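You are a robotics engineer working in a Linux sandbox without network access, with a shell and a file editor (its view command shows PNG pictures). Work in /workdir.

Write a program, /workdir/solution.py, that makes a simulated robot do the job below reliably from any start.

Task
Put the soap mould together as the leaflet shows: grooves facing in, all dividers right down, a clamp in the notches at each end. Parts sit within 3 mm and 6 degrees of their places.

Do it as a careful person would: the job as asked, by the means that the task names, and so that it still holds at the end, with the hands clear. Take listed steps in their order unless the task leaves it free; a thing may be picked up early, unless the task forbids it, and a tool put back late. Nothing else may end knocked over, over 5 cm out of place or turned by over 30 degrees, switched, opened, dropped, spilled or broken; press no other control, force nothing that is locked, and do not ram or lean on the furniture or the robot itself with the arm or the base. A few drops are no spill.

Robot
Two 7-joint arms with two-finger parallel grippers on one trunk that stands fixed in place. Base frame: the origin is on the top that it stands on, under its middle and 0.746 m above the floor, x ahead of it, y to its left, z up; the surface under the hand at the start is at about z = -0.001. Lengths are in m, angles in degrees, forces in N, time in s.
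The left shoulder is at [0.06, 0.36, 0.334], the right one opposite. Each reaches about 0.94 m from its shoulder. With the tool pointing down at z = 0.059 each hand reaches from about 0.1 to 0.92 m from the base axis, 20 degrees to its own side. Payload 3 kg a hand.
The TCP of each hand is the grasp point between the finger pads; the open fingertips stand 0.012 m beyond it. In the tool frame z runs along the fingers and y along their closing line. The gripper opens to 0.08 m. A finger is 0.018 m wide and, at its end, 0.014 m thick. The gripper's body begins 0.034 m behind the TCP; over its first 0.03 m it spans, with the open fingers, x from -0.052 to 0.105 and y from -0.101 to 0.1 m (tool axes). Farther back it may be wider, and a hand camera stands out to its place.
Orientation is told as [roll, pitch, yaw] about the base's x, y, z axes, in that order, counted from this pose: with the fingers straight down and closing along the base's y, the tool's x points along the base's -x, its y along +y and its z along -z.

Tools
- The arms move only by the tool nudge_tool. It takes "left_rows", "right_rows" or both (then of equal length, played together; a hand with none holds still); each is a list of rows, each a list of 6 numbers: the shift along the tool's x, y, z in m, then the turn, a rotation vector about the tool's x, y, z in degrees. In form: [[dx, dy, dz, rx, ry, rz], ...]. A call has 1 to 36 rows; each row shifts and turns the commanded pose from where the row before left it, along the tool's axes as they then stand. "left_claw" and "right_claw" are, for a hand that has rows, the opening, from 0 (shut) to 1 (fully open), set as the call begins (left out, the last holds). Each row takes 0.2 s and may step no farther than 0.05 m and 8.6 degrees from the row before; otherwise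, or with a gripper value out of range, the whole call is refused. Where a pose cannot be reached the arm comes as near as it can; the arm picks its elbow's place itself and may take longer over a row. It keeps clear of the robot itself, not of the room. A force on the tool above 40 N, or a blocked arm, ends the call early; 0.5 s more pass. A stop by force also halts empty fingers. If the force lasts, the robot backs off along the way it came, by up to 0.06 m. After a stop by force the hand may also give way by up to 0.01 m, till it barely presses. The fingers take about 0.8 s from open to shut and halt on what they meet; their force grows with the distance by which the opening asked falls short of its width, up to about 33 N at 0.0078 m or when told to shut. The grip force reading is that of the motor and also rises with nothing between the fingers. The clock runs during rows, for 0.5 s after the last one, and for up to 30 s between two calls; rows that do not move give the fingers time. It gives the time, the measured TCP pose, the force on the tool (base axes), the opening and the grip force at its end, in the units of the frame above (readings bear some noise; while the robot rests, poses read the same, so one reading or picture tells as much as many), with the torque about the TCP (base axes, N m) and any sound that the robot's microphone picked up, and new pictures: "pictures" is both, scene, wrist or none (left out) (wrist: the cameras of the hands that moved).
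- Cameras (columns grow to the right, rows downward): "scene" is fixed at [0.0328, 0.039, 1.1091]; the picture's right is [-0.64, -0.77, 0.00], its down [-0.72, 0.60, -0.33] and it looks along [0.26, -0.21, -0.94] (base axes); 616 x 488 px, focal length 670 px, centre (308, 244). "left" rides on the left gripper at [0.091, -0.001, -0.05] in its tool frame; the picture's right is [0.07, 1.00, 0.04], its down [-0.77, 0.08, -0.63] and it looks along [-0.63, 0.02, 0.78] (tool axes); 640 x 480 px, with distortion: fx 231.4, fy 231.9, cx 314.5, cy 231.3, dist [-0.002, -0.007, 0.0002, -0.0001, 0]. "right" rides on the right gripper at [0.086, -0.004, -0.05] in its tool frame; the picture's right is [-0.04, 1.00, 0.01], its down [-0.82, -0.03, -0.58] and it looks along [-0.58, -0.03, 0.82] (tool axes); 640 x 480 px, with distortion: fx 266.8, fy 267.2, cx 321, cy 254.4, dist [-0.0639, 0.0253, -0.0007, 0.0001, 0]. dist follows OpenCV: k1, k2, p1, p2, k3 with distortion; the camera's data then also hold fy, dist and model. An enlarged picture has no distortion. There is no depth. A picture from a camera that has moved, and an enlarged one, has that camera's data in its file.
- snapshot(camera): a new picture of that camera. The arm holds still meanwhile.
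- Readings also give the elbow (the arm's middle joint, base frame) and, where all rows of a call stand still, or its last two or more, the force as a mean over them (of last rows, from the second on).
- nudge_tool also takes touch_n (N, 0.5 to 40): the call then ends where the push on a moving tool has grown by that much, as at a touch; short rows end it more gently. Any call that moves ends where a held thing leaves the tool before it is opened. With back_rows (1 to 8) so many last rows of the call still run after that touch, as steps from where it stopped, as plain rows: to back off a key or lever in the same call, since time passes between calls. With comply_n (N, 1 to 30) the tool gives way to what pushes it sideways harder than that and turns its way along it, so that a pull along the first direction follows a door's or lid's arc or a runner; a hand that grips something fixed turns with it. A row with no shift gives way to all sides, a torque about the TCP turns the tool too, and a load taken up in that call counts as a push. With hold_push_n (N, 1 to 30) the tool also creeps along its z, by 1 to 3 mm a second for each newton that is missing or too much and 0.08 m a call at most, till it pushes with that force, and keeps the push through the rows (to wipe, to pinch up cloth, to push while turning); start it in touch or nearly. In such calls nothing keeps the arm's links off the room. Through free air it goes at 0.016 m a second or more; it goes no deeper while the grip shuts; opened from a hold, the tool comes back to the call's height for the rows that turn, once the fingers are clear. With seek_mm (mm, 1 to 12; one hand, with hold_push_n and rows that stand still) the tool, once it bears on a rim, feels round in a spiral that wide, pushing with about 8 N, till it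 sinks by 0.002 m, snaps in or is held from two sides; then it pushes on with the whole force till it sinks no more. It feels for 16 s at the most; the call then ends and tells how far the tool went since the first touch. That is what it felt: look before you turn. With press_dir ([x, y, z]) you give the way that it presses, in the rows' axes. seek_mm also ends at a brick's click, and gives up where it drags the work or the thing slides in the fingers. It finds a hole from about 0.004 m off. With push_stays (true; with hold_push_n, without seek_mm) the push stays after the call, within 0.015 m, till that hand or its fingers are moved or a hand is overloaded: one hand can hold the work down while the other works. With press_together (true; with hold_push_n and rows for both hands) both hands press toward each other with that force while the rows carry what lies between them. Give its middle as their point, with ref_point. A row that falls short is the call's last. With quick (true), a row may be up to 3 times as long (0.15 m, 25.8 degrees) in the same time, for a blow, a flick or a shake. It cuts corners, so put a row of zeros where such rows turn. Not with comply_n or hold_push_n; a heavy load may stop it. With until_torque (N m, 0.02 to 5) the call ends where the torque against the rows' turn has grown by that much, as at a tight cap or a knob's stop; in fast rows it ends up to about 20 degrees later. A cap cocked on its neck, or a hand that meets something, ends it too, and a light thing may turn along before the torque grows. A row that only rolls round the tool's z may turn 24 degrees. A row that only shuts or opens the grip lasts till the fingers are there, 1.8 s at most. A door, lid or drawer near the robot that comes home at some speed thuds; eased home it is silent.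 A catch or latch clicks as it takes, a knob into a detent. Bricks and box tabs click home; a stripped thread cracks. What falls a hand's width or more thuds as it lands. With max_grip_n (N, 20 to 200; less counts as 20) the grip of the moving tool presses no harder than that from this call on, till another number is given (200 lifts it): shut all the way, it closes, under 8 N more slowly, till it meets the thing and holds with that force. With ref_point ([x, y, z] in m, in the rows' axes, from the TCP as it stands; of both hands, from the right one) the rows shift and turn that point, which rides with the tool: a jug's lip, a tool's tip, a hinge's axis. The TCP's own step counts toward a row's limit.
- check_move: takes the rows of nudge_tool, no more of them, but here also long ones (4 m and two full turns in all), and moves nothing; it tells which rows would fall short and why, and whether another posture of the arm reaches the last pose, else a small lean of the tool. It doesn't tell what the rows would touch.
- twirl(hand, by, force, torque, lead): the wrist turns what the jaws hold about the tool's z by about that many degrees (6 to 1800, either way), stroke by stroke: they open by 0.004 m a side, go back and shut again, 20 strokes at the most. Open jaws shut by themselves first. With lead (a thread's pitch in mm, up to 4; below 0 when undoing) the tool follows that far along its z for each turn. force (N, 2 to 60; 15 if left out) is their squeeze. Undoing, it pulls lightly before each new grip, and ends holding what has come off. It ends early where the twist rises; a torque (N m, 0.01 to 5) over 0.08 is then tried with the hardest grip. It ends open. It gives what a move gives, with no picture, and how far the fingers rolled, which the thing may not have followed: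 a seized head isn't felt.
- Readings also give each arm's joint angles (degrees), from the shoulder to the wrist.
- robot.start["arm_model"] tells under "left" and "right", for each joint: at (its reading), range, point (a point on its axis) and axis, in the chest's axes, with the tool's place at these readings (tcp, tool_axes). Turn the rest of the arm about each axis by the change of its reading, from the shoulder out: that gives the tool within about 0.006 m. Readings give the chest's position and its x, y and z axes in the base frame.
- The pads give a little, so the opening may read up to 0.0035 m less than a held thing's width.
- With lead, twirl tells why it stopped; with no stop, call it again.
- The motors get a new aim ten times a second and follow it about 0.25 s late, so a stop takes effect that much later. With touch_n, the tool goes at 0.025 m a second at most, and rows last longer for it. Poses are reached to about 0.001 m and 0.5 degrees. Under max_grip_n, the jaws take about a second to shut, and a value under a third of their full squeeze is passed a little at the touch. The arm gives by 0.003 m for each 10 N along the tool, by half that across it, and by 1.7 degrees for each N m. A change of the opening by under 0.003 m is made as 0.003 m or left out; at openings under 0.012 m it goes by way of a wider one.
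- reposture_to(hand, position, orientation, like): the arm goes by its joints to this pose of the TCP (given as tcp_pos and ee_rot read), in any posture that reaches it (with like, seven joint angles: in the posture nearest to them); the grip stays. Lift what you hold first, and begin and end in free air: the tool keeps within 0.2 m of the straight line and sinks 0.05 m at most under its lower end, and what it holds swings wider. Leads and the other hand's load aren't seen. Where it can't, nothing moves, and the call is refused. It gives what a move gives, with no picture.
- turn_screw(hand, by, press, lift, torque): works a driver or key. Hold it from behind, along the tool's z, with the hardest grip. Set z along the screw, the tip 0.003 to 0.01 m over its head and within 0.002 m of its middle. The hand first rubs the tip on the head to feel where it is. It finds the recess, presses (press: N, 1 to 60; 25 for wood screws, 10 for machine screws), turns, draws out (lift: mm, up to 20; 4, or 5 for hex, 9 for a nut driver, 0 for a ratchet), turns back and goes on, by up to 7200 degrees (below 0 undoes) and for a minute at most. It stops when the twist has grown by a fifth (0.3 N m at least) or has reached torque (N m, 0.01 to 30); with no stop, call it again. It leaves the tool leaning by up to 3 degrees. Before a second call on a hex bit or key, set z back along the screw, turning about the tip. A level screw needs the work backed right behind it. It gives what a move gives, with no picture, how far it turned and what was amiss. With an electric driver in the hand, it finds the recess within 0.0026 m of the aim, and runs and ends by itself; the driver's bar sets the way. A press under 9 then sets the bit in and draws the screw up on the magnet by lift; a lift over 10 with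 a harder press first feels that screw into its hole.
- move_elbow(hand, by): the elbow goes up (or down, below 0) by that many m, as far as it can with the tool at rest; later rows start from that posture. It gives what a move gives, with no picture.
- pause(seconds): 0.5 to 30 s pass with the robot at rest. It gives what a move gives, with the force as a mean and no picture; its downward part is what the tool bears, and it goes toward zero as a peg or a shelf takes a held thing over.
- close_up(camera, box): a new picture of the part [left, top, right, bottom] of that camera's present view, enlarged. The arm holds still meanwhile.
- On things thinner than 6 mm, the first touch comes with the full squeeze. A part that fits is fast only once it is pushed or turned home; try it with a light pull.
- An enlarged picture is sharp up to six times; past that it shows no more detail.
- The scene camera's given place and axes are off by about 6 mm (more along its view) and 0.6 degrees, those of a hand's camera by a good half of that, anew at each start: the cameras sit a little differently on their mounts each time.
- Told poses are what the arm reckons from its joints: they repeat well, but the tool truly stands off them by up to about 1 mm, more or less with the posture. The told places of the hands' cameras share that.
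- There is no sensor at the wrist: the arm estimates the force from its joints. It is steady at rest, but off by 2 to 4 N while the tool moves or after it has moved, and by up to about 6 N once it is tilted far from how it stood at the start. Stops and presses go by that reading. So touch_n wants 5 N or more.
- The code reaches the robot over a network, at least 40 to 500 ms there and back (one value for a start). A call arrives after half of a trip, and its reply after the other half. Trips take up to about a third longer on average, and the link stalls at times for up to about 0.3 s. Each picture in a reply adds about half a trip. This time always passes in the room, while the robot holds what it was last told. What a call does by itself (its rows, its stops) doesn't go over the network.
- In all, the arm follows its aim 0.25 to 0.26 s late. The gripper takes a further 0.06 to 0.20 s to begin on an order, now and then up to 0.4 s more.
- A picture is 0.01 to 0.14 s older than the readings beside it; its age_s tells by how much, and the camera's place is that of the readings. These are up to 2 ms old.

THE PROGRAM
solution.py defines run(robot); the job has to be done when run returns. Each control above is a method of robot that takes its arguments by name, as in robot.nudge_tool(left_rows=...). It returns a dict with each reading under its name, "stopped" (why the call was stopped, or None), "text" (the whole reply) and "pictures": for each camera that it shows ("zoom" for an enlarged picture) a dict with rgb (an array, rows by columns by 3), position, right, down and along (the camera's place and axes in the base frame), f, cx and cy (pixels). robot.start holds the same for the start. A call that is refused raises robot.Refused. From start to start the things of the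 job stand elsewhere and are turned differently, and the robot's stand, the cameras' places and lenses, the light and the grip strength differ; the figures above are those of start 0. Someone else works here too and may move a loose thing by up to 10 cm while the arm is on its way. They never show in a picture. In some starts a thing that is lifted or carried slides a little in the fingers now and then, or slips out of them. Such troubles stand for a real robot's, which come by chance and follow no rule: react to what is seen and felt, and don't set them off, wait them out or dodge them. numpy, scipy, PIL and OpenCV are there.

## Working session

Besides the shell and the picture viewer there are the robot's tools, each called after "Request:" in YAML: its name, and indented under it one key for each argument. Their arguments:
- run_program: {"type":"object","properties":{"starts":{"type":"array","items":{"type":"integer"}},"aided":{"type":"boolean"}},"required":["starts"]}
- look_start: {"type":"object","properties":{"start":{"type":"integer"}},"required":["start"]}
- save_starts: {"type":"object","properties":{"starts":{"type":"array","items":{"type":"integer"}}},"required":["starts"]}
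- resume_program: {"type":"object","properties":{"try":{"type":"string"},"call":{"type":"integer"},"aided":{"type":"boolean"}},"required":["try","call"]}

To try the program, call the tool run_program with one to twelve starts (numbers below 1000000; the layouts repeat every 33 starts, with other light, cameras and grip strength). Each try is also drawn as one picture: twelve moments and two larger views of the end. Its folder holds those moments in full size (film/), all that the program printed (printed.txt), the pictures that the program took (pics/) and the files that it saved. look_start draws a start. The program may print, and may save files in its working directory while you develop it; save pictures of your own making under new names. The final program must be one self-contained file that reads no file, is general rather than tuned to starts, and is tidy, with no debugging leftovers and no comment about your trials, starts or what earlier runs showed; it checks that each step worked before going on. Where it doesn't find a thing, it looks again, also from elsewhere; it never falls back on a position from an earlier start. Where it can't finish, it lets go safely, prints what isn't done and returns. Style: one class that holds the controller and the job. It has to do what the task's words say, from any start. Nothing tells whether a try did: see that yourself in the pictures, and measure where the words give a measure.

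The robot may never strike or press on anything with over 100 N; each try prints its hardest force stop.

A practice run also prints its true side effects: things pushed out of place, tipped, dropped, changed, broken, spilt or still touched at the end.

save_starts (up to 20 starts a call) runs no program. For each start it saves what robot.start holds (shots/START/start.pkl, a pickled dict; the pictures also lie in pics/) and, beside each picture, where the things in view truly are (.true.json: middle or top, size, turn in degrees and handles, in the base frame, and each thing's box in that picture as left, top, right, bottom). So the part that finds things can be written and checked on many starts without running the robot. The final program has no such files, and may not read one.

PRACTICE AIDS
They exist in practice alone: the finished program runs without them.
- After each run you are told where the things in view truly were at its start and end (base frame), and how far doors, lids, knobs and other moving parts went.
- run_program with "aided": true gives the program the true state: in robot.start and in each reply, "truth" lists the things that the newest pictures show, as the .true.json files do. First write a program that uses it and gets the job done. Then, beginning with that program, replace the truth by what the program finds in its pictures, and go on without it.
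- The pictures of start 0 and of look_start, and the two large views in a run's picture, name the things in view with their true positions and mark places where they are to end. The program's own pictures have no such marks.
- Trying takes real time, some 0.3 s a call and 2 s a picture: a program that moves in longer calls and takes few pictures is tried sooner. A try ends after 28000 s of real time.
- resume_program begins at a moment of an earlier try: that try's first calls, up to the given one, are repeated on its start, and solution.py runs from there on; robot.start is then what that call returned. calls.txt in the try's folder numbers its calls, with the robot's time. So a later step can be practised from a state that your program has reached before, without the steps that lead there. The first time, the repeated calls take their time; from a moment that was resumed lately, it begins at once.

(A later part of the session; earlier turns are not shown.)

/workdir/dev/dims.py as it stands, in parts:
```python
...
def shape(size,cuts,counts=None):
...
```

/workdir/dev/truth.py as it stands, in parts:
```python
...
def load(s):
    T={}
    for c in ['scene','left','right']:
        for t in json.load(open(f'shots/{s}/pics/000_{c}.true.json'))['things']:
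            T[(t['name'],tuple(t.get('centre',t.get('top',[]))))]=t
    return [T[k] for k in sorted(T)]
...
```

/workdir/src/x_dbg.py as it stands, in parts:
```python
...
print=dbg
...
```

```bash
cd /workdir && cat src/h_job.py src/x_dbg.py; cat dev/lite.py; cat dev/sum.py; cat dev/off.py; ls; ls runs 2>/dev/null | tail -30
```

```text
    # ---------------------------------------------------------------- the job

    def forget(self, part):
        self.leads.append(where(part)[:3, 3])
        self.things.remove(part)

    def update(self, pictures):
        """Checks the known things against new pictures, and searches these for the missing ones."""
        parts = [thing for thing in self.things if thing.kind in COUNT and thing not in self.held.values()]
        for thing in parts + [self.base]:
            thing.slack = slack((1, 1, 1.5), (1.5, 0.7, 0.5))
        self.fit(pictures, [self.base] + parts)
        dbg('update', dsave(self, 'update', pictures), len(pictures), ' '.join(f'{t.kind[:6]}:{t.quality * 100:.0f}/{t.seen:.0f}' for t in [self.base] + parts if t.seen))  #DBG
        if self.base.seen > 60 and self.base.quality < 0.4:
            found = self.find_large("base", pictures, False)
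            if found:
                self.base.local = min((found.local @ pose(yaw=yaw) for yaw in (0, 180)),
                                      key=lambda place: gap(place, self.base.local)[1])
                self.fit(pictures, [self.base] + parts)
        for part in parts:
            if part.seen > 30 and part.quality < 0.42:
                self.things.remove(part)
        for upright in (True, False):
            if any(self.missing().values()):
                self.find(pictures, self.missing(), upright)
        for thing in self.things:
            if thing.kind in COUNT and thing not in self.held.values():
                self.note_seat(thing)

    def review(self, points):
        """Looks at a place from several sides."""
        free = [hand for hand in HANDS if not self.held[hand]]
        hand = min(free, key=lambda hand: abs(norm((points.mean(0) - SHOULDER[hand])[:2]) - 0.4))
        pictures = []
        for azimuth, elevation in ((90, 50), (140, 55), (180, 50), (220, 60), (270, 60), (0, 80)):
            if self.take_vantage(hand, points, azimuth * SIDE[hand], elevation, 0.26):
                pictures += self.shoot(hand, [self.box_around(hand, points, 0.02)])
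        if pictures:
            self.update(pictures)

    def recover(self):
        """After a mishap: gets the hands clear, and looks how things stand now."""
        for hand in HANDS:
            self.rise(hand, 0.18)
            if not self.held[hand]:
                self.glide(hand, rest=1, opening=FULL_OPENING)
        if self.leads and not any(self.held.values()):
            self.review(self.leads[-1] * (1, 1, 0) + grid((-0.13, 0.13), (-0.13, 0.13), [0.03]))
        self.leads = []
        self.review(self.corners(self.base))

    def search(self):
        """Looks over the whole table again."""
        pictures = []
        for hand in HANDS:
            pictures += self.sweep(hand, self.random.uniform(-0.04, 0.06))
        self.update(pictures)

    def undone(self):
        """The kinds of part, in the leaflet's order, that aren't all right down in their seats."""
        return [kind for kind in COUNT
                if sum(part.high.max() < HIGH for part in self.seated(kind)) < COUNT[kind]]

    def advance(self, kind):
        """Does the next thing needed for a step of the leaflet."""
        holder = next((hand for hand in HANDS if self.held[hand]), None)
        seats = self.free_seats(kind)
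        high = [part for part in self.seated(kind) if part.high.max() >= HIGH]
        loose = [thing for thing in self.things if thing.kind == kind and not thing.seat]
        if holder and self.held[holder].kind != kind:
            self.put_back(holder)
        elif holder:
            plan = self.plan_seat(holder, self.held[holder], inv(self.held[holder].local), seats)
            if plan:
                self.insert(holder, plan)
            else:
                self.hand_over(holder, seats)
        elif high and high[0].presses < 3:
            self.press(high[0])
            high[0].presses += 1
            self.review(self.corners(self.base))
        elif high:
            high[0].presses = 0
            self.fetch(high[:1], [high[0].seat])
        elif loose:
            self.fetch([part for part in loose if self.on_base(part)] or loose, seats)
        else:
            self.search()
            if self.missing()[kind] == len(seats):
                raise RuntimeError(f"no {kind} is to be found")

    def on_base(self, part):
        spots = carry(where(part), grid(np.linspace(-1, 1, 9), [0], (-1, 1)) * self.shapes[part.kind].half)
        return (abs(carry(inv(where(self.base)), spots)) < self.shapes["base"].half)[:, :2].all(1).any()

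    def put_back(self, hand):
        """Sets the held part down where it was taken from."""
        part = self.held[hand]
        heading = np.degrees(np.arctan2(part.home[1, 0], part.home[0, 0]))
        spot = part.home[:3, 3] * (1, 1, 0) + (0, 0, self.table + self.shapes[part.kind].half[2])
        for place in [part.home] + [pose(*spot, yaw=heading + yaw) for yaw in (0, 180)]:
            tool = place @ inv(part.local)
            reach = tool[2, 2] < -0.5 and self.reach(hand, tool, 0.1)
            if reach and self.try_travel(hand, reach.high):
                break
        self.glide(hand, pose(z=self.table - self.corners(part)[:, 2].min()) @ self.told(hand), step=0.004, touch_n=7)
        self.leads.append(where(part)[:3, 3])
        self.let_go(hand)

    def assemble(self):
        """Works through the leaflet until a last look shows it all done."""
        while self.undone():
            while self.undone():
                self.steps += 1
                if self.steps > MOST_STEPS:
                    return
                self.advance(self.undone()[0])
            self.review(self.corners(self.base))

    def work(self):
        for _ in range(MOST_MISHAPS):
            try:
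                if self.seats:
                    self.recover()
                else:
                    self.survey()
                    self.lay_out_seats()
                self.assemble()
                break
            except (RuntimeError, self.robot.Refused) as mishap:
                print("Mishap:", mishap)
                dbg('   ', dtime())  #DBG
                for each in self.at_work:
                    each.failures += 1
        for hand in HANDS:
            try:
                if self.held[hand]:
                    self.put_back(hand)
                self.rise(hand, 0.18)
                self.try_travel(hand, PARKED)
            except (RuntimeError, self.robot.Refused) as mishap:
                print("Mishap:", mishap)
        for t in self.things: dbg(t.kind, t.seat and dfmt(inv(t.way) @ t.local), end='; ')  #DBG
        print("Not done: " + ", ".join(self.undone()) if self.undone() else "The mould is put together.")


def run(robot):
    MouldAssembler(robot).work()


import time, pickle, traceback
T0=time.time(); DS=Record(n=0,truth={},calls=0,save=True,miss=np.eye(4),span='')
MOST_MISHAPS=8
import builtins
DS.file=None;DS.recent=[]
def dbg(*a,**k): builtins.print(*a,**k,file=DS.file,flush=True)
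print=dbg
def dcheck():
    T={}
    for L in DS.recent[-6:]:
        for t in L: T[t['name'],tuple(np.round(t['centre'],2))]=t
    b=[t for t in T.values() if t['name']=='soap mould base'][-1];m=DS.m
    R=where(m.base)[:3,:3];B=pose(*b['centre'],yaw=b['yaw']);B=min((B,B@pose(yaw=180)),key=lambda X:gap(X,where(m.base))[1])
    B[:3,:3]=R;out=[]
    for s in m.seats:
        W=B@s.ways[0];N={'clamp':'mould clamp'}.get(s.kind,s.kind);c=[t for t in T.values() if t['name']==N]
        if not c: out.append((99,99));continue
        t=min(c,key=lambda t:norm(t['centre']-W[:3,3]));a=t['yaw']+90*(s.kind=='clamp')-np.degrees(np.arctan2(W[1,0],W[0,0]));P=360/len(s.ways)
        out.append((norm(t['centre']-W[:3,3])*1e3,max(t['tilt'],abs((a+P/2)%P-P/2))))
    out=np.array(out);return f"{'OK' if (out<[2.5,4]).all() else 'BAD '+str(out.round().tolist())} {out.max(0).round(1)}"
def dtime(): return f'real {time.time()-T0:.0f} cpu {time.process_time():.0f} call {DS.calls}'
def dfmt(T):
    v=untwist(T); return '['+' '.join(f'{x:.1f}' for x in v[:3]*1e3)+' | '+' '.join(f'{x:.1f}' for x in np.degrees(v[3:]))+']'
def dtruth(m,t):
    N={'base':'soap mould base','clamp':'mould clamp','leaflet':'mould leaflet'}.get(t.kind,t.kind)
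    c=[x for x in DS.truth.values() if x['name']==N]
    if not c: return dfmt(where(t))
    x=min(c,key=lambda x:norm(x['centre']-where(t)[:3,3]))
    P=pose(*x['centre'],yaw=x['yaw']+90*(t.kind=='clamp'),roll=180*(x['tilt']>170))
    if t.kind=='leaflet': P=P@pose(0,-0.02,0.002,roll=-30)
    return 'err'+dfmt(inv(P)@where(t))
def dsave(m,tag,pictures):
    DS.n+=1
    if not DS.save: return DS.n
    P=[Record(**{k:(cv2.imencode('.jpg',v,[cv2.IMWRITE_JPEG_QUALITY,96,cv2.IMWRITE_JPEG_SAMPLING_FACTOR,0x111111])[1] if k=='rgb' else v) for k,v in vars(p).items() if k not in('tint','edginess','segments')}) for p in pictures]
    st={k:v for k,v in vars(m).items() if k not in('robot','shapes','reading','lens')}
    st['reading']={k:v for k,v in m.reading.items() if k!='pictures'}
    st['truth']=DS.recent[-len(P):]
    pickle.dump((st,P),open(f'd{DS.n:03d}_{tag}.pkl','wb'))
    return DS.n
class Spy:
    def __init__(s,r): s.r=r; s.start=r.start; s.Refused=r.Refused; s.note(r.start)
    def note(s,x):
        if x.get('truth') and x.get('pictures'): DS.recent.append([t for t in x['truth'] if 'centre' in t and 'yaw' in t])
        for t in x.get('truth') or []:
            if 'centre' in t and 'yaw' in t: DS.truth[t['name'],tuple(t['centre'])]=t
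    def __getattr__(s,n):
        def f(**k):
            DS.calls+=1
            try: x=getattr(s.r,n)(**k)
            except s.r.Refused as e:
                print('!! REFUSED',n,e)
                if n=='reposture_to':
                    m=DS.m;h=k['hand'];row=untwist(inv(m.told(h))@pose(*k['position'],*k['orientation'])@TOOL_DOWN);row[3:]=np.degrees(row[3:])
                    print('   ',h,m.joints(h).round().tolist(),'->',np.round(k['like']).tolist(),'other',m.joints(OTHER[h]).round().tolist(),np.round(k['position'],3),(m.clearance(h,np.linspace(m.joints(h),k['like'],8))[:,1]*1e3).round())
                raise
            s.note(x)
            tx=x['text']
            if n!='close_up' and (x['stopped'] and 'touch_n' not in k or any(w in tx for w in('out of reach','short','sound','thud','left the'))): print('!!',DS.calls,n,x['stopped'],'|',[l[:200] for l in tx.split('\n') if any(w in l for w in('reach','short','ound','thud','left the'))])
            return x
        return f
def run(robot):
    DS.file=open('dbg.txt','w')
    DS.m=MouldAssembler(Spy(robot))
    try: DS.m.work()
    except Exception: print('\n'.join(l for l in traceback.format_exc().split('\n') if 'File' in l or 'Error' in l))
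    print('END',dtime(),dcheck() if DS.recent else '')
class Lite(MouldAssembler):
    def __init__(s,robot):
        s.robot=robot;s.reading=robot.start;s.held=dict.fromkeys(HANDS)
        s.tool = {hand: link(s.told(hand), told=s.told(hand), slack=slack(0.5, 0.12)) for hand in HANDS}
def show(m,tag,h='right'):
    t=m.robot.snapshot(camera=h)['truth']
    print(tag,m.reading[h+'_tcp_pos'][2],m.reading[h+'_ft_force'],m.reading[h+'_torque'][2],m.opening(h),[(x['centre'][2],x['yaw'],x['tilt']) for x in t if x['name'] in('long wall',)])
import sys,glob,re
for d in sorted(glob.glob(f'/workdir/runs/{sys.argv[1]}*')):
    L=open(d+'/dbg.txt').read().split('\n');o=[]
    for l in L:
        if l.startswith('FETCH'): w=l.split(' clock')[0].split();o.append('|'+w[1][0]+w[-3][0]+':'+w[-2][0])
        elif l.startswith('IN'): o.append('i' if l.split()[1]=='0' else 'j')
        elif l.startswith('DOWN'): o.append('d')
        elif l.startswith('PRESS'): o.append(' PRESS ')
        elif l.startswith('HANDOVER'): o.append(' HAND ')
        elif l.startswith('!! REF'): o.append('R')
        elif l.startswith('!!'): o.append(' <'+l[3:110]+'> ')
        elif l.startswith(('Mishap','Not done','END')) or 'Error' in l: o.append(' ['+l+'] ')
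        elif l.startswith('update'): o.append('U')
    print(d.split('/')[-1],''.join(o))
import sys,pickle,glob,time
sys.path.insert(0,'dev')
from truth import load
exec(''.join(open(f).read() for f in sorted(glob.glob('src/[a-x]_*.py'))))
np.set_printoptions(precision=2,suppress=True,linewidth=170)
NAME={'soap mould base':'base','mould clamp':'clamp','mould leaflet':'leaflet'}
def truths(T):
    out=[]
    for t in T:
        k=NAME.get(t['name'],t['name'])
        if k in DESIGN:
            P=pose(*t['centre'],yaw=t['yaw']+90*(k=='clamp'),roll=180*(t['tilt']>170))
            if k=='leaflet': P=P@pose(0,-0.02,0.002,roll=-30)
            out.append((k,P))
    return out
def terr(k,P,TT):
    c=[Q for kk,Q in TT if kk==k]
    if not c: return 'none'
    Q=min(c,key=lambda Q:norm(Q[:3,3]-P[:3,3]));v=untwist(inv(Q)@P)
    return f'{(v[:3]*1e3).round(1)} {np.degrees(v[3:]).round(1)}'
def survey(d):
    D=pickle.load(open(d+'/survey.pkl','rb'))
    m=MouldAssembler(Record(start=D['start']))
    tools={};P=[]
    for p in D['P']:
        told=p.pop('told');t=tools.setdefault(told.tobytes(),link(told.copy(),told=told,slack=m.tool['left'].slack))
        P.append(Record(tool=t,**p))
    return m,P,truths(load(int(d.split('start')[-1])%33))
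def overlay(m,p,things,k=1):
    im=cv2.resize(p.rgb,None,fx=k,fy=k,interpolation=cv2.INTER_CUBIC)
    for t in things:
        tr=m.trace(p,t,{},np.zeros((1,1)))
        if not tr: continue
        sh=m.shapes[t.kind];ag=m.agreement(tr,0*tr.blur,1.3).max(1)
        e=m.project(p,carry(where(t),[sh.middle-sh.arm*.5,sh.middle+sh.arm*.5]))[0][:,tr.piece]
        for a,b,g in zip(*((e+.5)*k-.5),ag): cv2.line(im,np.int32(a*16),np.int32(b*16),(255*(1-g),255*g,0),1,cv2.LINE_AA,4)
    return im[::-1,::-1]
def sheet(ims,cols,name='dev/a.png'):
    ims=list(ims)+[ims[0]*0]*(-len(ims)%cols)
    cv2.imwrite(name,np.vstack([np.hstack(ims[i:i+cols]) for i in range(0,len(ims),cols)])[...,::-1])
def plotlines(L,name='dev/b.png'):
    im=np.zeros((600,1500,3),np.uint8)
    for l in L:
        c=cv2.applyColorMap(np.uint8([[np.clip((l[:,2].mean()+.01)/.09*255,0,255)]]),cv2.COLORMAP_JET)[0,0]
        a,b=np.int32(np.c_[750-l[:,1]*1e3,700-l[:,0]*1e3]*16);cv2.line(im,a,b,c.tolist(),1,cv2.LINE_AA,4)
    cv2.imwrite(name,im)
def state(f):
    st,P=pickle.load(open(glob.glob(f)[0],'rb'))
    m=MouldAssembler.__new__(MouldAssembler);vars(m).update(st);m.set_scale(m.scale)
    for p in P: p.rgb=cv2.imdecode(p.rgb,1)
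    return m,P
dev
mk.sh
pics
runs
shots
solution.py
src
start0
010_start2
011_start2
012_start0
012_start1
012_start5
012_start6
013_start2
014_start0
014_start1
014_start2
015_start13
016_start0
016_start2
016_start20
016_start5
017_start34
017_start39
017_start41
017_start42
017_start45
017_start46
017_start49
017_start51
017_start55
017_start60
017_start61
017_start63
018_start45
019_start45
020_start45
```

```bash
cd /workdir && ls runs/017_start45 | head -30; ls runs/017_start45/pics | head -80 | tr '\n' ' '; sed -n 1,45p runs/017_start45/dbg.txt | cut -c1-220; sed -n 75,92p runs/017_start45/calls.txt | cut -c1-200; cat dev/truth.py; ls shots
```

```text
calls.txt
d001_survey.pkl
d002_pick.pkl
d003_update.pkl
d004_update.pkl
d005_pick.pkl
d006_update.pkl
d007_update.pkl
d008_pick.pkl
d009_pick.pkl
d010_m.pkl
d011_m.pkl
d012_m.pkl
d013_m.pkl
d014_m.pkl
d015_update.pkl
d016_update.pkl
d017_pick.pkl
d018_update.pkl
d019_update.pkl
d020_update.pkl
d021_update.pkl
dbg.txt
film
film.png
pics
printed.txt
solution.py
000_left.json 000_left.png 000_right.json 000_right.png 000_scene.json 000_scene.png 006_zoom.json 006_zoom.png 007_zoom.json 007_zoom.png 009_zoom.json 009_zoom.png 010_zoom.json 010_zoom.png 012_zoom.json 012_zoom.png 013_zoom.json 013_zoom.png 016_zoom.json 016_zoom.png 017_zoom.json 017_zoom.png 019_zoom.json 019_zoom.png 020_zoom.json 020_zoom.png 023_zoom.json 023_zoom.png 024_zoom.json 024_zoom.png 026_zoom.json 026_zoom.png 027_zoom.json 027_zoom.png 029_zoom.json 029_zoom.png 030_zoom.json 030_zoom.png 035_zoom.json 035_zoom.png 036_zoom.json 036_zoom.png 039_zoom.json 039_zoom.png 040_zoom.json 040_zoom.png 042_zoom.json 042_zoom.png 043_zoom.json 043_zoom.png 046_zoom.json 046_zoom.png 047_zoom.json 047_zoom.png 049_zoom.json 049_zoom.png 050_zoom.json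 050_zoom.png 053_zoom.json 053_zoom.png 054_zoom.json 054_zoom.png 056_zoom.json 056_zoom.png 057_zoom.json 057_zoom.png 059_zoom.json 059_zoom.png 060_zoom.json 060_zoom.png 063_zoom.json 063_zoom.png 065_zoom.json 065_zoom.png 068_zoom.json 068_zoom.png 072_zoom.json 072_zoom.png 082_zoom.json 082_zoom.png base [0.58 0.2  0.58 0.55 0.56 0.31] (np.float64(0.750219015650313), np.float64(3503.5), 'err[0.4 0.4 -1.8 | 0.0 -0.4 179.5]')
leaflet [0.73 0.42 0.37 0.73 0.39 0.38] (np.float64(0.8379769983185577), np.float64(477.5), 'err[-0.5 0.4 -3.1 | 0.4 0.2 -0.4]')
found end wall 0.79 0.79 726.5 err[0.7 0.0 -1.9 | -0.1 -0.2 -0.4]
found end wall 0.76 0.78 716.0 err[0.7 -0.2 -1.8 | -0.3 -0.1 -0.2]
found cross divider 0.76 0.76 640.0 err[0.0 0.3 -2.4 | -0.3 6.0 179.5]
found cross divider 0.75 0.77 658.5 err[-0.2 0.2 -2.2 | -3.8 -0.1 -0.4]
found clamp 0.75 0.75 556.0 err[-0.2 0.6 -2.0 | -0.2 -0.2 179.9]
found long wall 0.74 0.74 1485.0 err[-0.4 -1.0 -1.6 | -0.0 -0.0 0.1]
found long wall 0.74 0.74 1392.0 err[-0.2 1.0 -1.7 | -0.0 0.1 -0.5]
found cross divider 0.72 0.79 573.5 err[0.0 0.5 -1.4 | 7.8 -0.2 -0.1]
found clamp 0.71 0.72 588.5 err[-0.3 -0.3 -1.6 | 0.3 -0.6 179.8]
found long divider 0.68 0.67 874.0 err[0.5 0.5 -1.4 | 3.9 0.1 -0.5]
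scale 0.9285372628030474 [-0.6 -0.4 -0.5  1.3  2.6  3. ] [ 3.3 -3.   7.6  2.   3.3  2.4]
   base 0.77 err[0.6 -0.1 -1.2 | -0.1 0.0 179.6]
   leaflet 0.84 err[-0.5 0.4 -3.1 | 0.4 0.2 -0.4]
   end wall 0.82 err[0.3 -0.3 -1.0 | -0.2 -0.0 -0.4]
   end wall 0.82 err[0.4 -0.6 -1.0 | -0.5 0.0 -0.1]
   cross divider 0.82 err[-0.2 -0.0 -1.3 | 0.1 6.0 179.5]
   cross divider 0.84 err[-0.4 -0.1 -1.3 | -4.0 0.0 -0.4]
   clamp 0.82 err[0.0 0.2 -0.5 | 0.0 0.2 179.9]
   long wall 0.79 err[-0.2 -0.1 -1.5 | 0.1 0.0 0.1]
   long wall 0.78 err[-0.2 0.1 -1.5 | -0.2 -0.0 -0.4]
   cross divider 0.82 err[-0.2 0.1 -0.4 | 7.8 0.0 -0.0]
   clamp 0.74 err[-0.1 0.1 -0.5 | -0.1 -0.4 179.8]
   long divider 0.7 err[0.5 -0.2 -1.5 | 3.8 -0.0 -0.4]
FETCH long wall right 2.3 clock 93.4 real 1338 cpu 154 call 76
grasp 2 right long wall 0.82 98.5 [0.2 0.1 0.2 | -0.2 0.1 0.1] grip [0.0 0.0 17.2 | 0.0 -10.0 0.0]
  width 0.011 0.0111 20.4 [-0.3 -0.2 -0.3 | -0.0 0.0 0.2] [-0.7, 0.5, 2.8]
!! 87 reposture_to stopped (right hand): the force on the tool passed its limit at 45 N (the readings are from after the stop); the commanded pose is now the measured one | []
!! 89 reposture_to stopped (right hand): the force on the tool passed its limit at 40 N (the readings are from after the stop); the commanded pose is now the measured one | []
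!! 90 reposture_to stopped (right hand): the arm was blocked (hand on something outside); the commanded pose is now the measured one | []
!! 92 reposture_to stopped (right hand): the arm was blocked (hand on something outside); the commanded pose is now the measured one | []
Mishap: the long wall has slipped out of the fingers
    real 1410 cpu 154 call 93
update 3 6 base:12/118 end wa:19/62 end wa:22/82 cross :3/158 cross :7/104 clamp:7/42 cross :10/150 clamp:1/196
base [0.58 0.58 0.34] (np.float64(0.7394288296500241), np.float64(1061.5), 'err[-0.3 -0.4 -1.3 | -0.2 0.2 -0.2]')
found clamp 0.75 0.77 180.5 err[-0.2 0.0 -1.0 | -2.1 127.7 -125.9]
found end wall 0.74 0.83 197.5 err[-0.2 -0.7 -1.0 | -0.4 0.2 -0.2]
found clamp 0.62 0.74 74.0 err[0.1 -0.3 -1.8 | 63.6 68.1 68.7]
found end wall 0.54 0.83 81.5 err[-0.4 0.1 -0.5 | -2.8 -0.0 0.4]
found cross divider 0.48 0.48 45.5 err[140.9 183.9 2.0 | 6.3 -6.3 -112.6]
found cross divider 0.4 0.41 63.5 err[183.0 96.9 -0.2 | 6.8 -3.8 -25.4]
found long wall 0.33 0.18 140.0 err[-498.2 -104.6 1.4 | 0.3 0.1 -151.2]
found cross divider 0.31 0.31 268.0 err[3.4 83.9 -38.6 | -6.7 4.5 -60.1]
found long wall 0.61 0.78 182.0 err[0.2 0.7 -1.6 | -89.1 -2.2 -2.3]
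75 93.4 s reposture_to
76 109.7 s close_up
77 143.3 s reposture_to
78 146.2 s reposture_to
79 148.2 s reposture_to
80 149.4 s reposture_to
81 149.6 s close_up
82 152.4 s nudge_tool
83 154.4 s nudge_tool
84 155.6 s nudge_tool
85 156.9 s nudge_tool
86 158.4 s nudge_tool
87 161.7 s reposture_to
88 163.0 s reposture_to
89 164.8 s reposture_to
90 167.1 s reposture_to
91 168.3 s reposture_to
92 170.1 s reposture_to
import json,pickle,numpy as np
def load(s):
    T={}
    for c in ['scene','left','right']:
        for t in json.load(open(f'shots/{s}/pics/000_{c}.true.json'))['things']:
            T[(t['name'],tuple(t.get('centre',t.get('top',[]))))]=t
    return [T[k] for k in sorted(T)]
if __name__=='__main__':
  for s in range(33):
    d=pickle.load(open(f'shots/{s}/start.pkl','rb'))
    T=load(s)
    B=[t for t in T if t['name']=='mould parts board']
    if not B: print(s,[(t['name'],t.get('centre'),t.get('yaw'),t.get('tilt')) for t in T]); continue
    B=B[0]
    sc=B['size'][0]/0.878
    a=np.radians(B['yaw']);R=np.array([[np.cos(a),np.sin(a)],[-np.sin(a),np.cos(a)]])
    out=[]
    short={'cross divider':'X','end wall':'E','long divider':'D','long wall':'W','mould clamp':'C','mould leaflet':'L','soap mould base':'B'}
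    for t in T:
        if t['name'] in short:
            p=R@(np.array(t['centre'][:2])-B['centre'][:2])/sc*1000
            out.append(f"{short[t['name']]}({p[0]:.0f},{p[1]:.0f},{(t['yaw']-B['yaw']+180)%360-180:.0f},t{t['tilt']})")
    print(s,B['centre'][:2],B['yaw'],B['foot_top_z'][0],f'{sc:.3f}',' '.join(out))
0
1
10
11
12
13
14
15
16
17
18
19
2
20
21
22
23
24
25
26
27
28
29
3
30
31
32
4
5
6
7
8
9
```

```bash
cd /workdir && python dev/truth.py | sed 's/ L(.*) B(/ B(/' | cut -c1-330; python - <<'E'
import json
print(json.dumps(json.load(open('shots/12/pics/000_scene.true.json')))[:3500])
E
```

```text
0 [0.33, -0.086] -93.0 -0.001 1.000 X(326,-32,90,t4) X(291,-32,90,t4) X(256,-32,90,t4) E(220,-32,-90,t0) E(181,-31,90,t0) D(-292,57,0,t4) W(-303,-47,0,t0) W(-302,1,-180,t0) C(469,-74,29,t4) C(380,-46,-164,t0) B(-1,-30,93,t1)
1 [0.327, 0.126] -98.0 -0.001 0.952 X(329,-32,90,t4) X(294,-32,90,t4) X(259,-31,90,t4) E(220,-32,-90,t0) E(180,-31,90,t0) D(-292,53,0,t5) W(-302,-47,0,t0) W(-303,2,-1,t0) C(499,-12,-102,t4) C(386,-26,-8,t0) B(-11,-14,0,t0)
2 [0.345, -0.147] -77.0 -0.003 0.994 X(256,-28,90,t4) X(291,-28,90,t4) X(326,-27,90,t4) E(180,-28,90,t0) E(220,-28,-90,t0) D(-292,53,0,t4) W(-302,-51,0,t0) W(-302,-2,-180,t0) C(453,-74,143,t0) C(373,-0,175,t0) B(-4,-16,2,t0)
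3 [0.354, 0.145] -101.0 -0.007 0.994 X(326,-31,90,t4) X(291,-32,90,t4) X(255,-31,90,t4) E(219,-31,-90,t0) E(180,-31,90,t0) D(-293,57,0,t4) W(-303,-48,0,t0) W(-302,1,-180,t0) C(410,-68,-15,t4) C(371,-13,175,t0) B(-12,-17,3,t0)
4 [0.32, -0.044] -91.0 -0.009 1.017 X(326,-32,90,t4) X(291,-31,90,t4) X(255,-31,90,t4) E(219,-31,-90,t0) E(179,-30,90,t0) D(-293,58,0,t4) W(-303,-46,0,t0) W(-303,3,-180,t0) C(374,-50,162,t0) C(433,-44,0,t0) B(16,-36,-85,t1)
5 [0.349, -0.112] -77.0 -0.006 0.986 X(256,-31,90,t4) X(292,-31,90,t4) X(326,-31,90,t4) E(180,-30,90,t0) E(220,-31,-90,t0) D(-293,57,0,t4) W(-302,-47,0,t0) W(-302,2,-180,t0) C(388,-93,174,t4) C(504,-57,-25,t180) B(-31,-39,71,t1)
6 [0.294, 0.078] -87.0 -0.003 1.015 X(256,-30,90,t4) X(291,-30,90,t4) X(320,-10,88,t11) E(180,-30,90,t0) E(219,-30,-90,t0) D(-292,57,0,t4) W(-302,-47,0,t0) W(-303,1,-180,t0) C(435,-70,-135,t4) C(365,-40,11,t0) B(-35,-29,-102,t1)
7 [0.324, -0.016] -79.0 -0.009 0.968 X(291,-31,90,t5) X(248,-23,87,t7) X(325,-32,90,t5) E(180,-31,-91,t0) E(219,-31,-90,t0) D(-292,58,0,t5) W(-303,-46,0,t0) W(-303,2,-180,t0) C(374,-27,172,t0) C(524,-11,-139,t0) B(7,-4,-5,t0)
8 [0.312, -0.069] -93.0 -0.008 1.015 X(326,-27,90,t4) X(291,-27,90,t4) X(256,-28,90,t4) E(220,-28,-90,t0) E(180,-28,90,t0) D(-293,54,0,t4) W(-302,-50,0,t0) W(-303,-1,-180,t0) C(384,-96,10,t4) C(464,-52,11,t0) B(0,-20,0,t0)
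9 [0.311, -0.114] -100.0 -0.008 1.015 X(326,-27,90,t4) X(291,-28,90,t4) X(256,-28,90,t4) E(220,-28,-90,t0) E(181,-28,90,t0) D(-293,52,0,t4) W(-302,-51,0,t0) W(-303,-3,-180,t0) C(452,-66,65,t4) C(370,-15,-9,t0) B(-15,-36,63,t0)
10 [0.332, 0.119] -90.0 -0.009 0.959 X(325,-31,90,t4) X(291,-30,90,t4) X(255,-30,90,t4) E(219,-30,-90,t0) E(180,-30,90,t0) D(-292,56,0,t4) W(-302,-48,0,t0) W(-302,1,-180,t0) C(373,-16,171,t0) B(-0,-20,0,t0)
11 [0.315, 0.137] -97.0 -0.004 1.010 X(326,-31,90,t4) X(291,-31,90,t4) X(256,-30,90,t4) E(219,-30,-90,t0) E(180,-31,90,t0) D(-292,56,0,t4) W(-302,-48,0,t0) W(-302,1,-180,t0) C(370,-47,-170,t0) C(423,-29,178,t0) B(12,-14,0,t0)
12 [0.319, 0.093] -91.0 -0.007 0.953 X(326,-31,90,t4) X(255,-30,90,t4) X(284,-14,87,t8) E(219,-31,89,t0) E(180,-30,90,t0) D(-293,55,0,t4) W(-302,-46,0,t0) W(-299,13,-173,t0) C(461,-76,-40,t0) C(362,-5,-172,t0) B(-1,-19,0,t0)
13 [0.298, -0.052] -98.0 -0.009 0.946 X(325,-30,90,t4) X(290,-30,90,t4) X(256,-29,90,t4) E(219,-30,-90,t0) E(180,-29,90,t0) D(-293,57,0,t4) W(-303,-47,0,t0) W(-303,1,-180,t0) C(490,-21,-131,t4) C(381,-28,-164,t0) B(-66,-43,93,t1)
14 [0.335, 0.059] -82.0 -0.005 0.950 X(256,-29,90,t4) X(292,-28,90,t4) X(327,-29,90,t4) E(181,-29,90,t0) E(220,-29,-90,t0) D(-293,54,0,t4) W(-303,-50,0,t0) W(-287,20,177,t0) C(383,-27,-168,t0) C(458,-17,37,t4) B(5,-16,3,t0)
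15 [('carboy pump', [0.946, 0.032, 0.261], None, None), ('cross divider', [0.324, -0.252, 0.033], 9.0, 4), ('cross divider', [0.329, -0.284, 0.033], 9.0, 4), ('cross divider', [0.334, -0.317, 0.033], 9.0, 4), ('end wall', [0.313, -0.181, 0.029], 9.0, 0), ('end wall', [0.318, -0.217, 0.029], -171.0, 0), ('long divider', [0.32, 0.
16 [0.315, -0.013] -82.0 -0.005 1.018 X(257,-28,90,t4) X(292,-28,90,t4) X(326,-27,90,t4) E(181,-28,90,t0) E(220,-28,-90,t0) W(-302,-51,0,t0) W(-302,-2,-180,t0) C(369,-15,174,t0) C(474,-27,-33,t4) B(17,-25,-89,t1)
17 [0.348, -0.09] -78.0 -0.007 1.006 X(255,-28,90,t4) X(291,-27,90,t4) X(326,-27,90,t4) E(181,-34,91,t0) E(220,-27,-90,t0) D(-294,52,10,t3) W(-302,-51,0,t0) W(-303,-3,-180,t0) C(384,-20,17,t0) C(495,-36,174,t0) B(-0,-19,0,t0)
18 [0.273, -0.062] -91.0 -0.007 0.995 X(326,-28,90,t4) X(291,-29,90,t4) X(256,-29,90,t4) E(220,-29,-90,t0) E(180,-29,91,t0) D(-292,55,0,t4) W(-302,-49,0,t0) W(-302,-0,-180,t0) C(478,-29,-60,t4) C(369,-8,-168,t0) B(13,-11,0,t0)
19 [0.32, 0.007] -85.0 -0.007 1.011 X(255,-30,90,t4) X(326,-30,90,t4) X(285,-21,90,t9) E(180,-30,90,t0) E(220,-30,-90,t0) D(-293,57,0,t4) W(-303,-47,0,t0) W(-303,2,-180,t0) C(375,-54,-180,t4) C(474,-49,-83,t4) B(49,-38,-99,t1)
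20 [0.328, -0.024] -80.0 -0.005 1.008 X(255,-31,90,t4) X(291,-31,90,t4) X(326,-31,90,t4) E(180,-31,90,t0) E(219,-31,-90,t0) D(-293,64,-1,t5) W(-303,-47,0,t0) W(-303,1,-180,t0) C(398,-79,-27,t4) C(493,-33,162,t0) B(-3,-28,5,t0)
21 [('cross divider', [0.282, -0.225, 0.027], -3.0, 4), ('cross divider', [0.284, -0.189, 0.027], -3.0, 4), ('cross divider', [0.286, -0.154, 0.027], -3.0, 4), ('end wall', [0.288, -0.118, 0.022], 177.0, 0), ('end wall', [0.291, -0.078, 0.022], -3.0, 0), ('long divider', [0.403, 0.392, 0.027], -93.0, 4), ('long wall', [0.299, 0.
22 [0.316, 0.033] -94.0 -0.008 0.989 X(326,-30,90,t4) X(290,-29,90,t4) X(256,-30,90,t4) E(219,-29,-90,t0) E(179,-29,90,t0) D(-293,53,0,t4) W(-303,-49,0,t0) W(-294,9,-8,t0) C(388,-26,-164,t0) C(443,-5,-161,t4) B(-18,-45,98,t1)
23 [0.323, -0.055] -83.0 -0.006 0.969 X(255,-29,90,t4) X(291,-29,90,t4) X(326,-30,90,t4) E(180,-29,90,t0) E(219,-29,-90,t0) D(-292,57,0,t4) W(-303,-47,0,t0) W(-302,2,-180,t0) C(434,-97,-177,t4) C(395,-12,-28,t0) B(8,-43,-9,t0)
24 [0.317, -0.002] -81.0 -0.005 0.974 X(255,-30,90,t4) X(291,-31,89,t3) X(326,-31,90,t4) E(180,-30,90,t0) E(219,-30,-90,t0) D(-293,57,0,t4) W(-303,-48,0,t0) W(-302,1,-180,t0) C(426,-79,8,t4) C(370,-42,-4,t0) B(15,-9,-2,t0)
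25 [0.339, -0.014] -79.0 -0.009 1.008 X(256,-31,90,t4) X(291,-31,90,t4) X(326,-32,90,t4) E(180,-31,90,t0) E(219,-31,-90,t0) D(-292,58,0,t4) W(-303,-46,0,t0) W(-303,2,179,t0) C(378,-41,12,t0) C(434,-12,169,t4) B(17,-22,-1,t0)
26 [0.341, -0.136] -80.0 0.0 1.002 X(258,-27,90,t0) X(294,-28,90,t4) X(329,-28,90,t4) E(181,-28,-89,t0) E(219,-27,-90,t0) D(-306,59,-4,t0) W(-303,-50,0,t0) W(-303,-0,-180,t0) C(479,-60,-119,t4) C(378,-38,170,t0) B(-0,-19,0,t0)
27 [0.34, 0.174] -100.0 -0.002 0.994 X(326,-26,90,t4) X(292,-26,90,t4) X(256,-27,90,t4) E(220,-28,-90,t0) E(180,-27,90,t0) D(-293,51,0,t0) W(-297,-30,-1,t0) W(-302,-2,-180,t0) C(358,-41,3,t0) C(458,-1,40,t4) B(0,-19,0,t0)
28 [0.309, 0.028] -86.0 -0.008 0.989 X(332,-41,82,t0) X(255,-31,90,t4) X(291,-31,90,t4) E(180,-30,90,t0) E(220,-31,-90,t0) D(-292,58,0,t4) W(-302,3,-180,t0) C(459,-76,-75,t4) C(367,-12,172,t0) B(3,-35,-65,t0)
29 [0.33, 0.043] -85.0 -0.008 0.987 X(256,-29,90,t4) X(290,-29,90,t4) X(326,-31,90,t4) E(219,-29,-90,t0) E(158,-19,86,t0) D(-293,57,0,t4) W(-303,-48,0,t0) W(-303,1,-180,t0) C(476,-80,68,t4) C(383,-30,-2,t0) B(-8,-7,0,t0)
30 [0.309, 0.053] -84.0 -0.009 0.973 X(255,-29,90,t4) X(291,-28,90,t4) X(326,-29,90,t4) E(180,-28,90,t0) E(219,-28,-90,t0) D(-283,48,5,t0) W(-303,-49,0,t0) W(-306,9,-172,t0) C(384,-27,169,t0) C(486,-20,-84,t4) B(12,-5,1,t0)
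31 [0.324, 0.064] -86.0 -0.007 0.998 X(256,-30,90,t4) X(291,-30,90,t4) X(326,-30,90,t4) E(181,-30,90,t0) E(220,-30,-90,t0) D(-293,55,0,t4) W(-302,-49,0,t0) W(-302,0,-180,t0) C(369,-25,-180,t0) C(439,-14,36,t4) B(-13,-34,-76,t1)
32 [0.343, -0.048] -81.0 -0.007 0.992 X(256,-30,90,t4) X(291,-30,90,t4) X(327,-30,90,t4) E(181,-30,90,t0) E(220,-30,-90,t0) D(-292,56,0,t4) W(-302,-47,0,t0) W(-302,2,-180,t0) C(361,-48,2,t0) C(467,-35,41,t4) B(8,-14,-10,t0)
{"time_s": 0.0, "things": [{"name": "soap mould base", "centre": [0.301, 0.094, 0.013], "size": [0.27, 0.164, 0.019], "yaw": -91.0, "tilt": 0, "foot_top_z": [0.003, 0.022], "box": [175, 191, 327, 286]}, {"name": "long wall", "centre": [0.336, 0.378, 0.027], "size": [0.251, 0.011, 0.046], "yaw": 96.0, "tilt": 0, "foot_top_z": [0.003, 0.05], "box": [39, 201, 172, 222]}, {"name": "end wall", "centre": [0.287, -0.078, 0.023], "size": [0.121, 0.009, 0.039], "yaw": -1.0, "tilt": 0, "foot_top_z": [0.003, 0.042], "box": [339, 214, 349, 282]}, {"name": "mould clamp", "centre": [0.308, -0.252, 0.016], "size": [0.015, 0.147, 0.026], "yaw": 97.0, "tilt": 0, "foot_top_z": [0.003, 0.029], "box": [427, 203, 448, 282]}, {"name": "long wall", "centre": [0.28, 0.382, 0.027], "size": [0.251, 0.011, 0.046], "yaw": -91.0, "tilt": 0, "foot_top_z": [0.003, 0.05], "box": [26, 230, 166, 251]}, {"name": "end wall", "centre": [0.286, -0.115, 0.023], "size": [0.121, 0.009, 0.039], "yaw": -2.0, "tilt": 0, "foot_top_z": [0.003, 0.042], "box": [359, 215, 370, 283]}, {"name": "mould clamp", "centre": [0.239, -0.345, 0.006], "size": [0.015, 0.147, 0.026], "yaw": -131.0, "tilt": 0, "foot_top_z": [-0.007, 0.019], "box": [457, 250, 516, 313]}, {"name": "long divider", "centre": [0.376, 0.371, 0.028], "size": [0.178, 0.003, 0.048], "yaw": -91.0, "tilt": 4, "foot_top_z":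 [0.003, 0.052], "box": [57, 184, 159, 199]}, {"name": "cross divider", "centre": [0.286, -0.15, 0.028], "size": [0.121, 0.003, 0.048], "yaw": -1.0, "tilt": 4, "foot_top_z": [0.003, 0.052], "box": [381, 215, 386, 284]}, {"name": "cross divider", "centre": [0.301, -0.177, 0.027], "size": [0.121, 0.003, 0.048], "yaw": -4.0, "tilt": 8, "foot_top_z": [0.003, 0.052], "box": [391, 208, 405, 277]}, {"name": "cross divider", "centre": [0.284, -0.217, 0.028], "size": [0.121, 0.003, 0.048], "yaw": -1.0, "tilt": 4, "foot_top_z": [0.003, 0.052], "box": [417, 217, 422, 287]}, {"name": "mould leaflet", "centre": [0.551, 0.088, 0.126], "size": [0.42, 0.193, 0.265], "yaw": -91.0, "tilt": 0, "foot_top_z": [-0.007, 0.259], "box": [139, 17, 388, 173]}, {"name": "mould parts board", "centre": [0.319, 0.093, 0.004], "size": [0.837, 0.232, 0.021], "yaw": -91.0, "tilt": 0, "foot_top_z": [-0.007, 0.015], "box": [24, 160, 474, 306]}, {"name": "lantern button", "centre": [0.819, -0.514, 0.156], "handles": [[0.815, -0.513, 0.156]], "moves": "slides", "axis": [0.94, -0.33, 0.0], "now": -0.0, "shut_open": [0.0, 0.005]}, {"name": "rechargeable lantern", "centre": [0.867, -0.531, 0.218], "size": [0.084, 0.084, 0.18], "yaw": -109.0, "tilt": 0, "foot_top_z": [0.128, 0.308]}]}
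```

```bash
cd /workdir && python - <<'E'
import cv2,numpy as np,glob
fs=sorted(glob.glob('runs/017_start45/pics/0[0-7]*_zoom.png'))[:32]
ims=[cv2.resize(cv2.imread(f)[::-1,::-1],(320,240)) for f in fs]
for im,f in zip(ims,fs): cv2.putText(im,f.split('/')[-1][:3],(5,20),0,0.7,(0,0,255),2)
ims=ims[8:32]
cv2.imwrite('dev/a.png',np.vstack([np.hstack(ims[i:i+6]) for i in range(0,24,6)]))
E
```

```text
(no output)
```

View /workdir/dev/a.png

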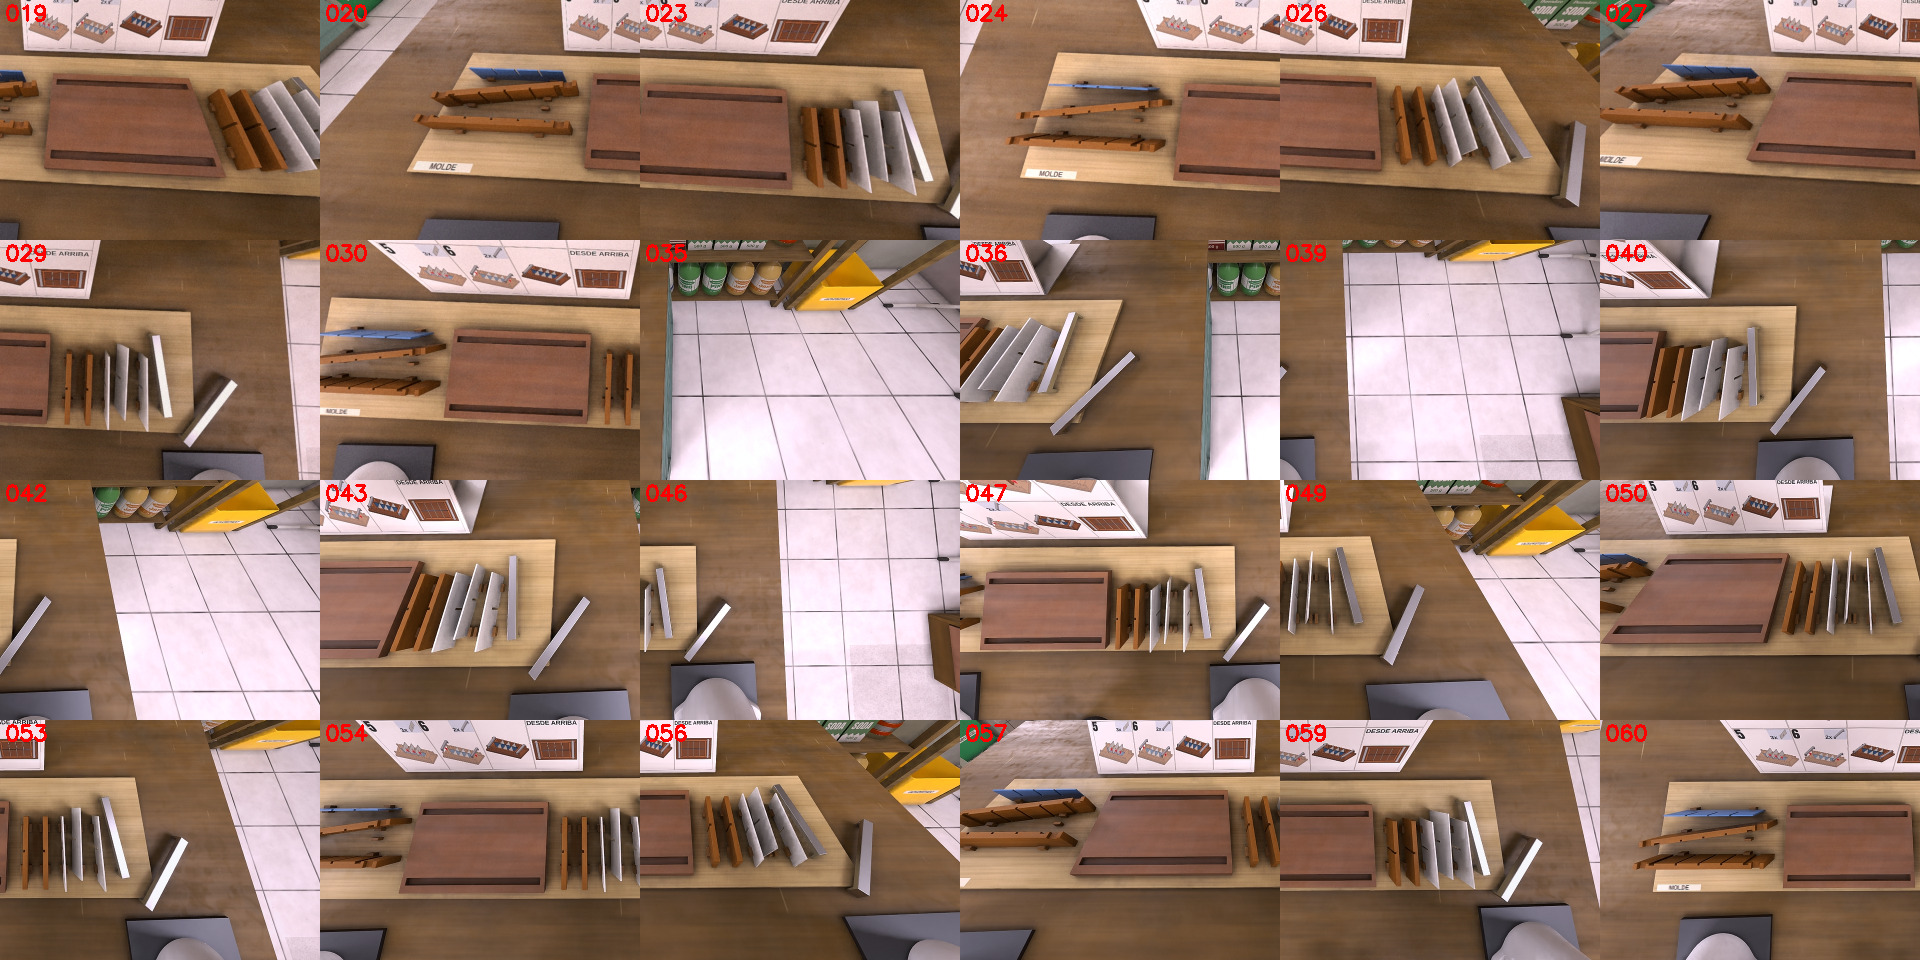

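```bash
cd /workdir && python - <<'E'
import cv2,numpy as np,glob
def c(n,box):
    im=cv2.imread(f'runs/017_start45/pics/{n}_zoom.png')[::-1,::-1]
    h,w=im.shape[:2];x0,y0,x1,y1=[int(v*w/320) for v in box]
    return cv2.resize(im[y0:y1,x0:x1],(1400,500),interpolation=cv2.INTER_CUBIC)
cv2.imwrite('dev/a.png',np.vstack([c('024',(45,80,220,142)),c('060',(30,100,205,162))]))
E
```

```text
(no output)
```

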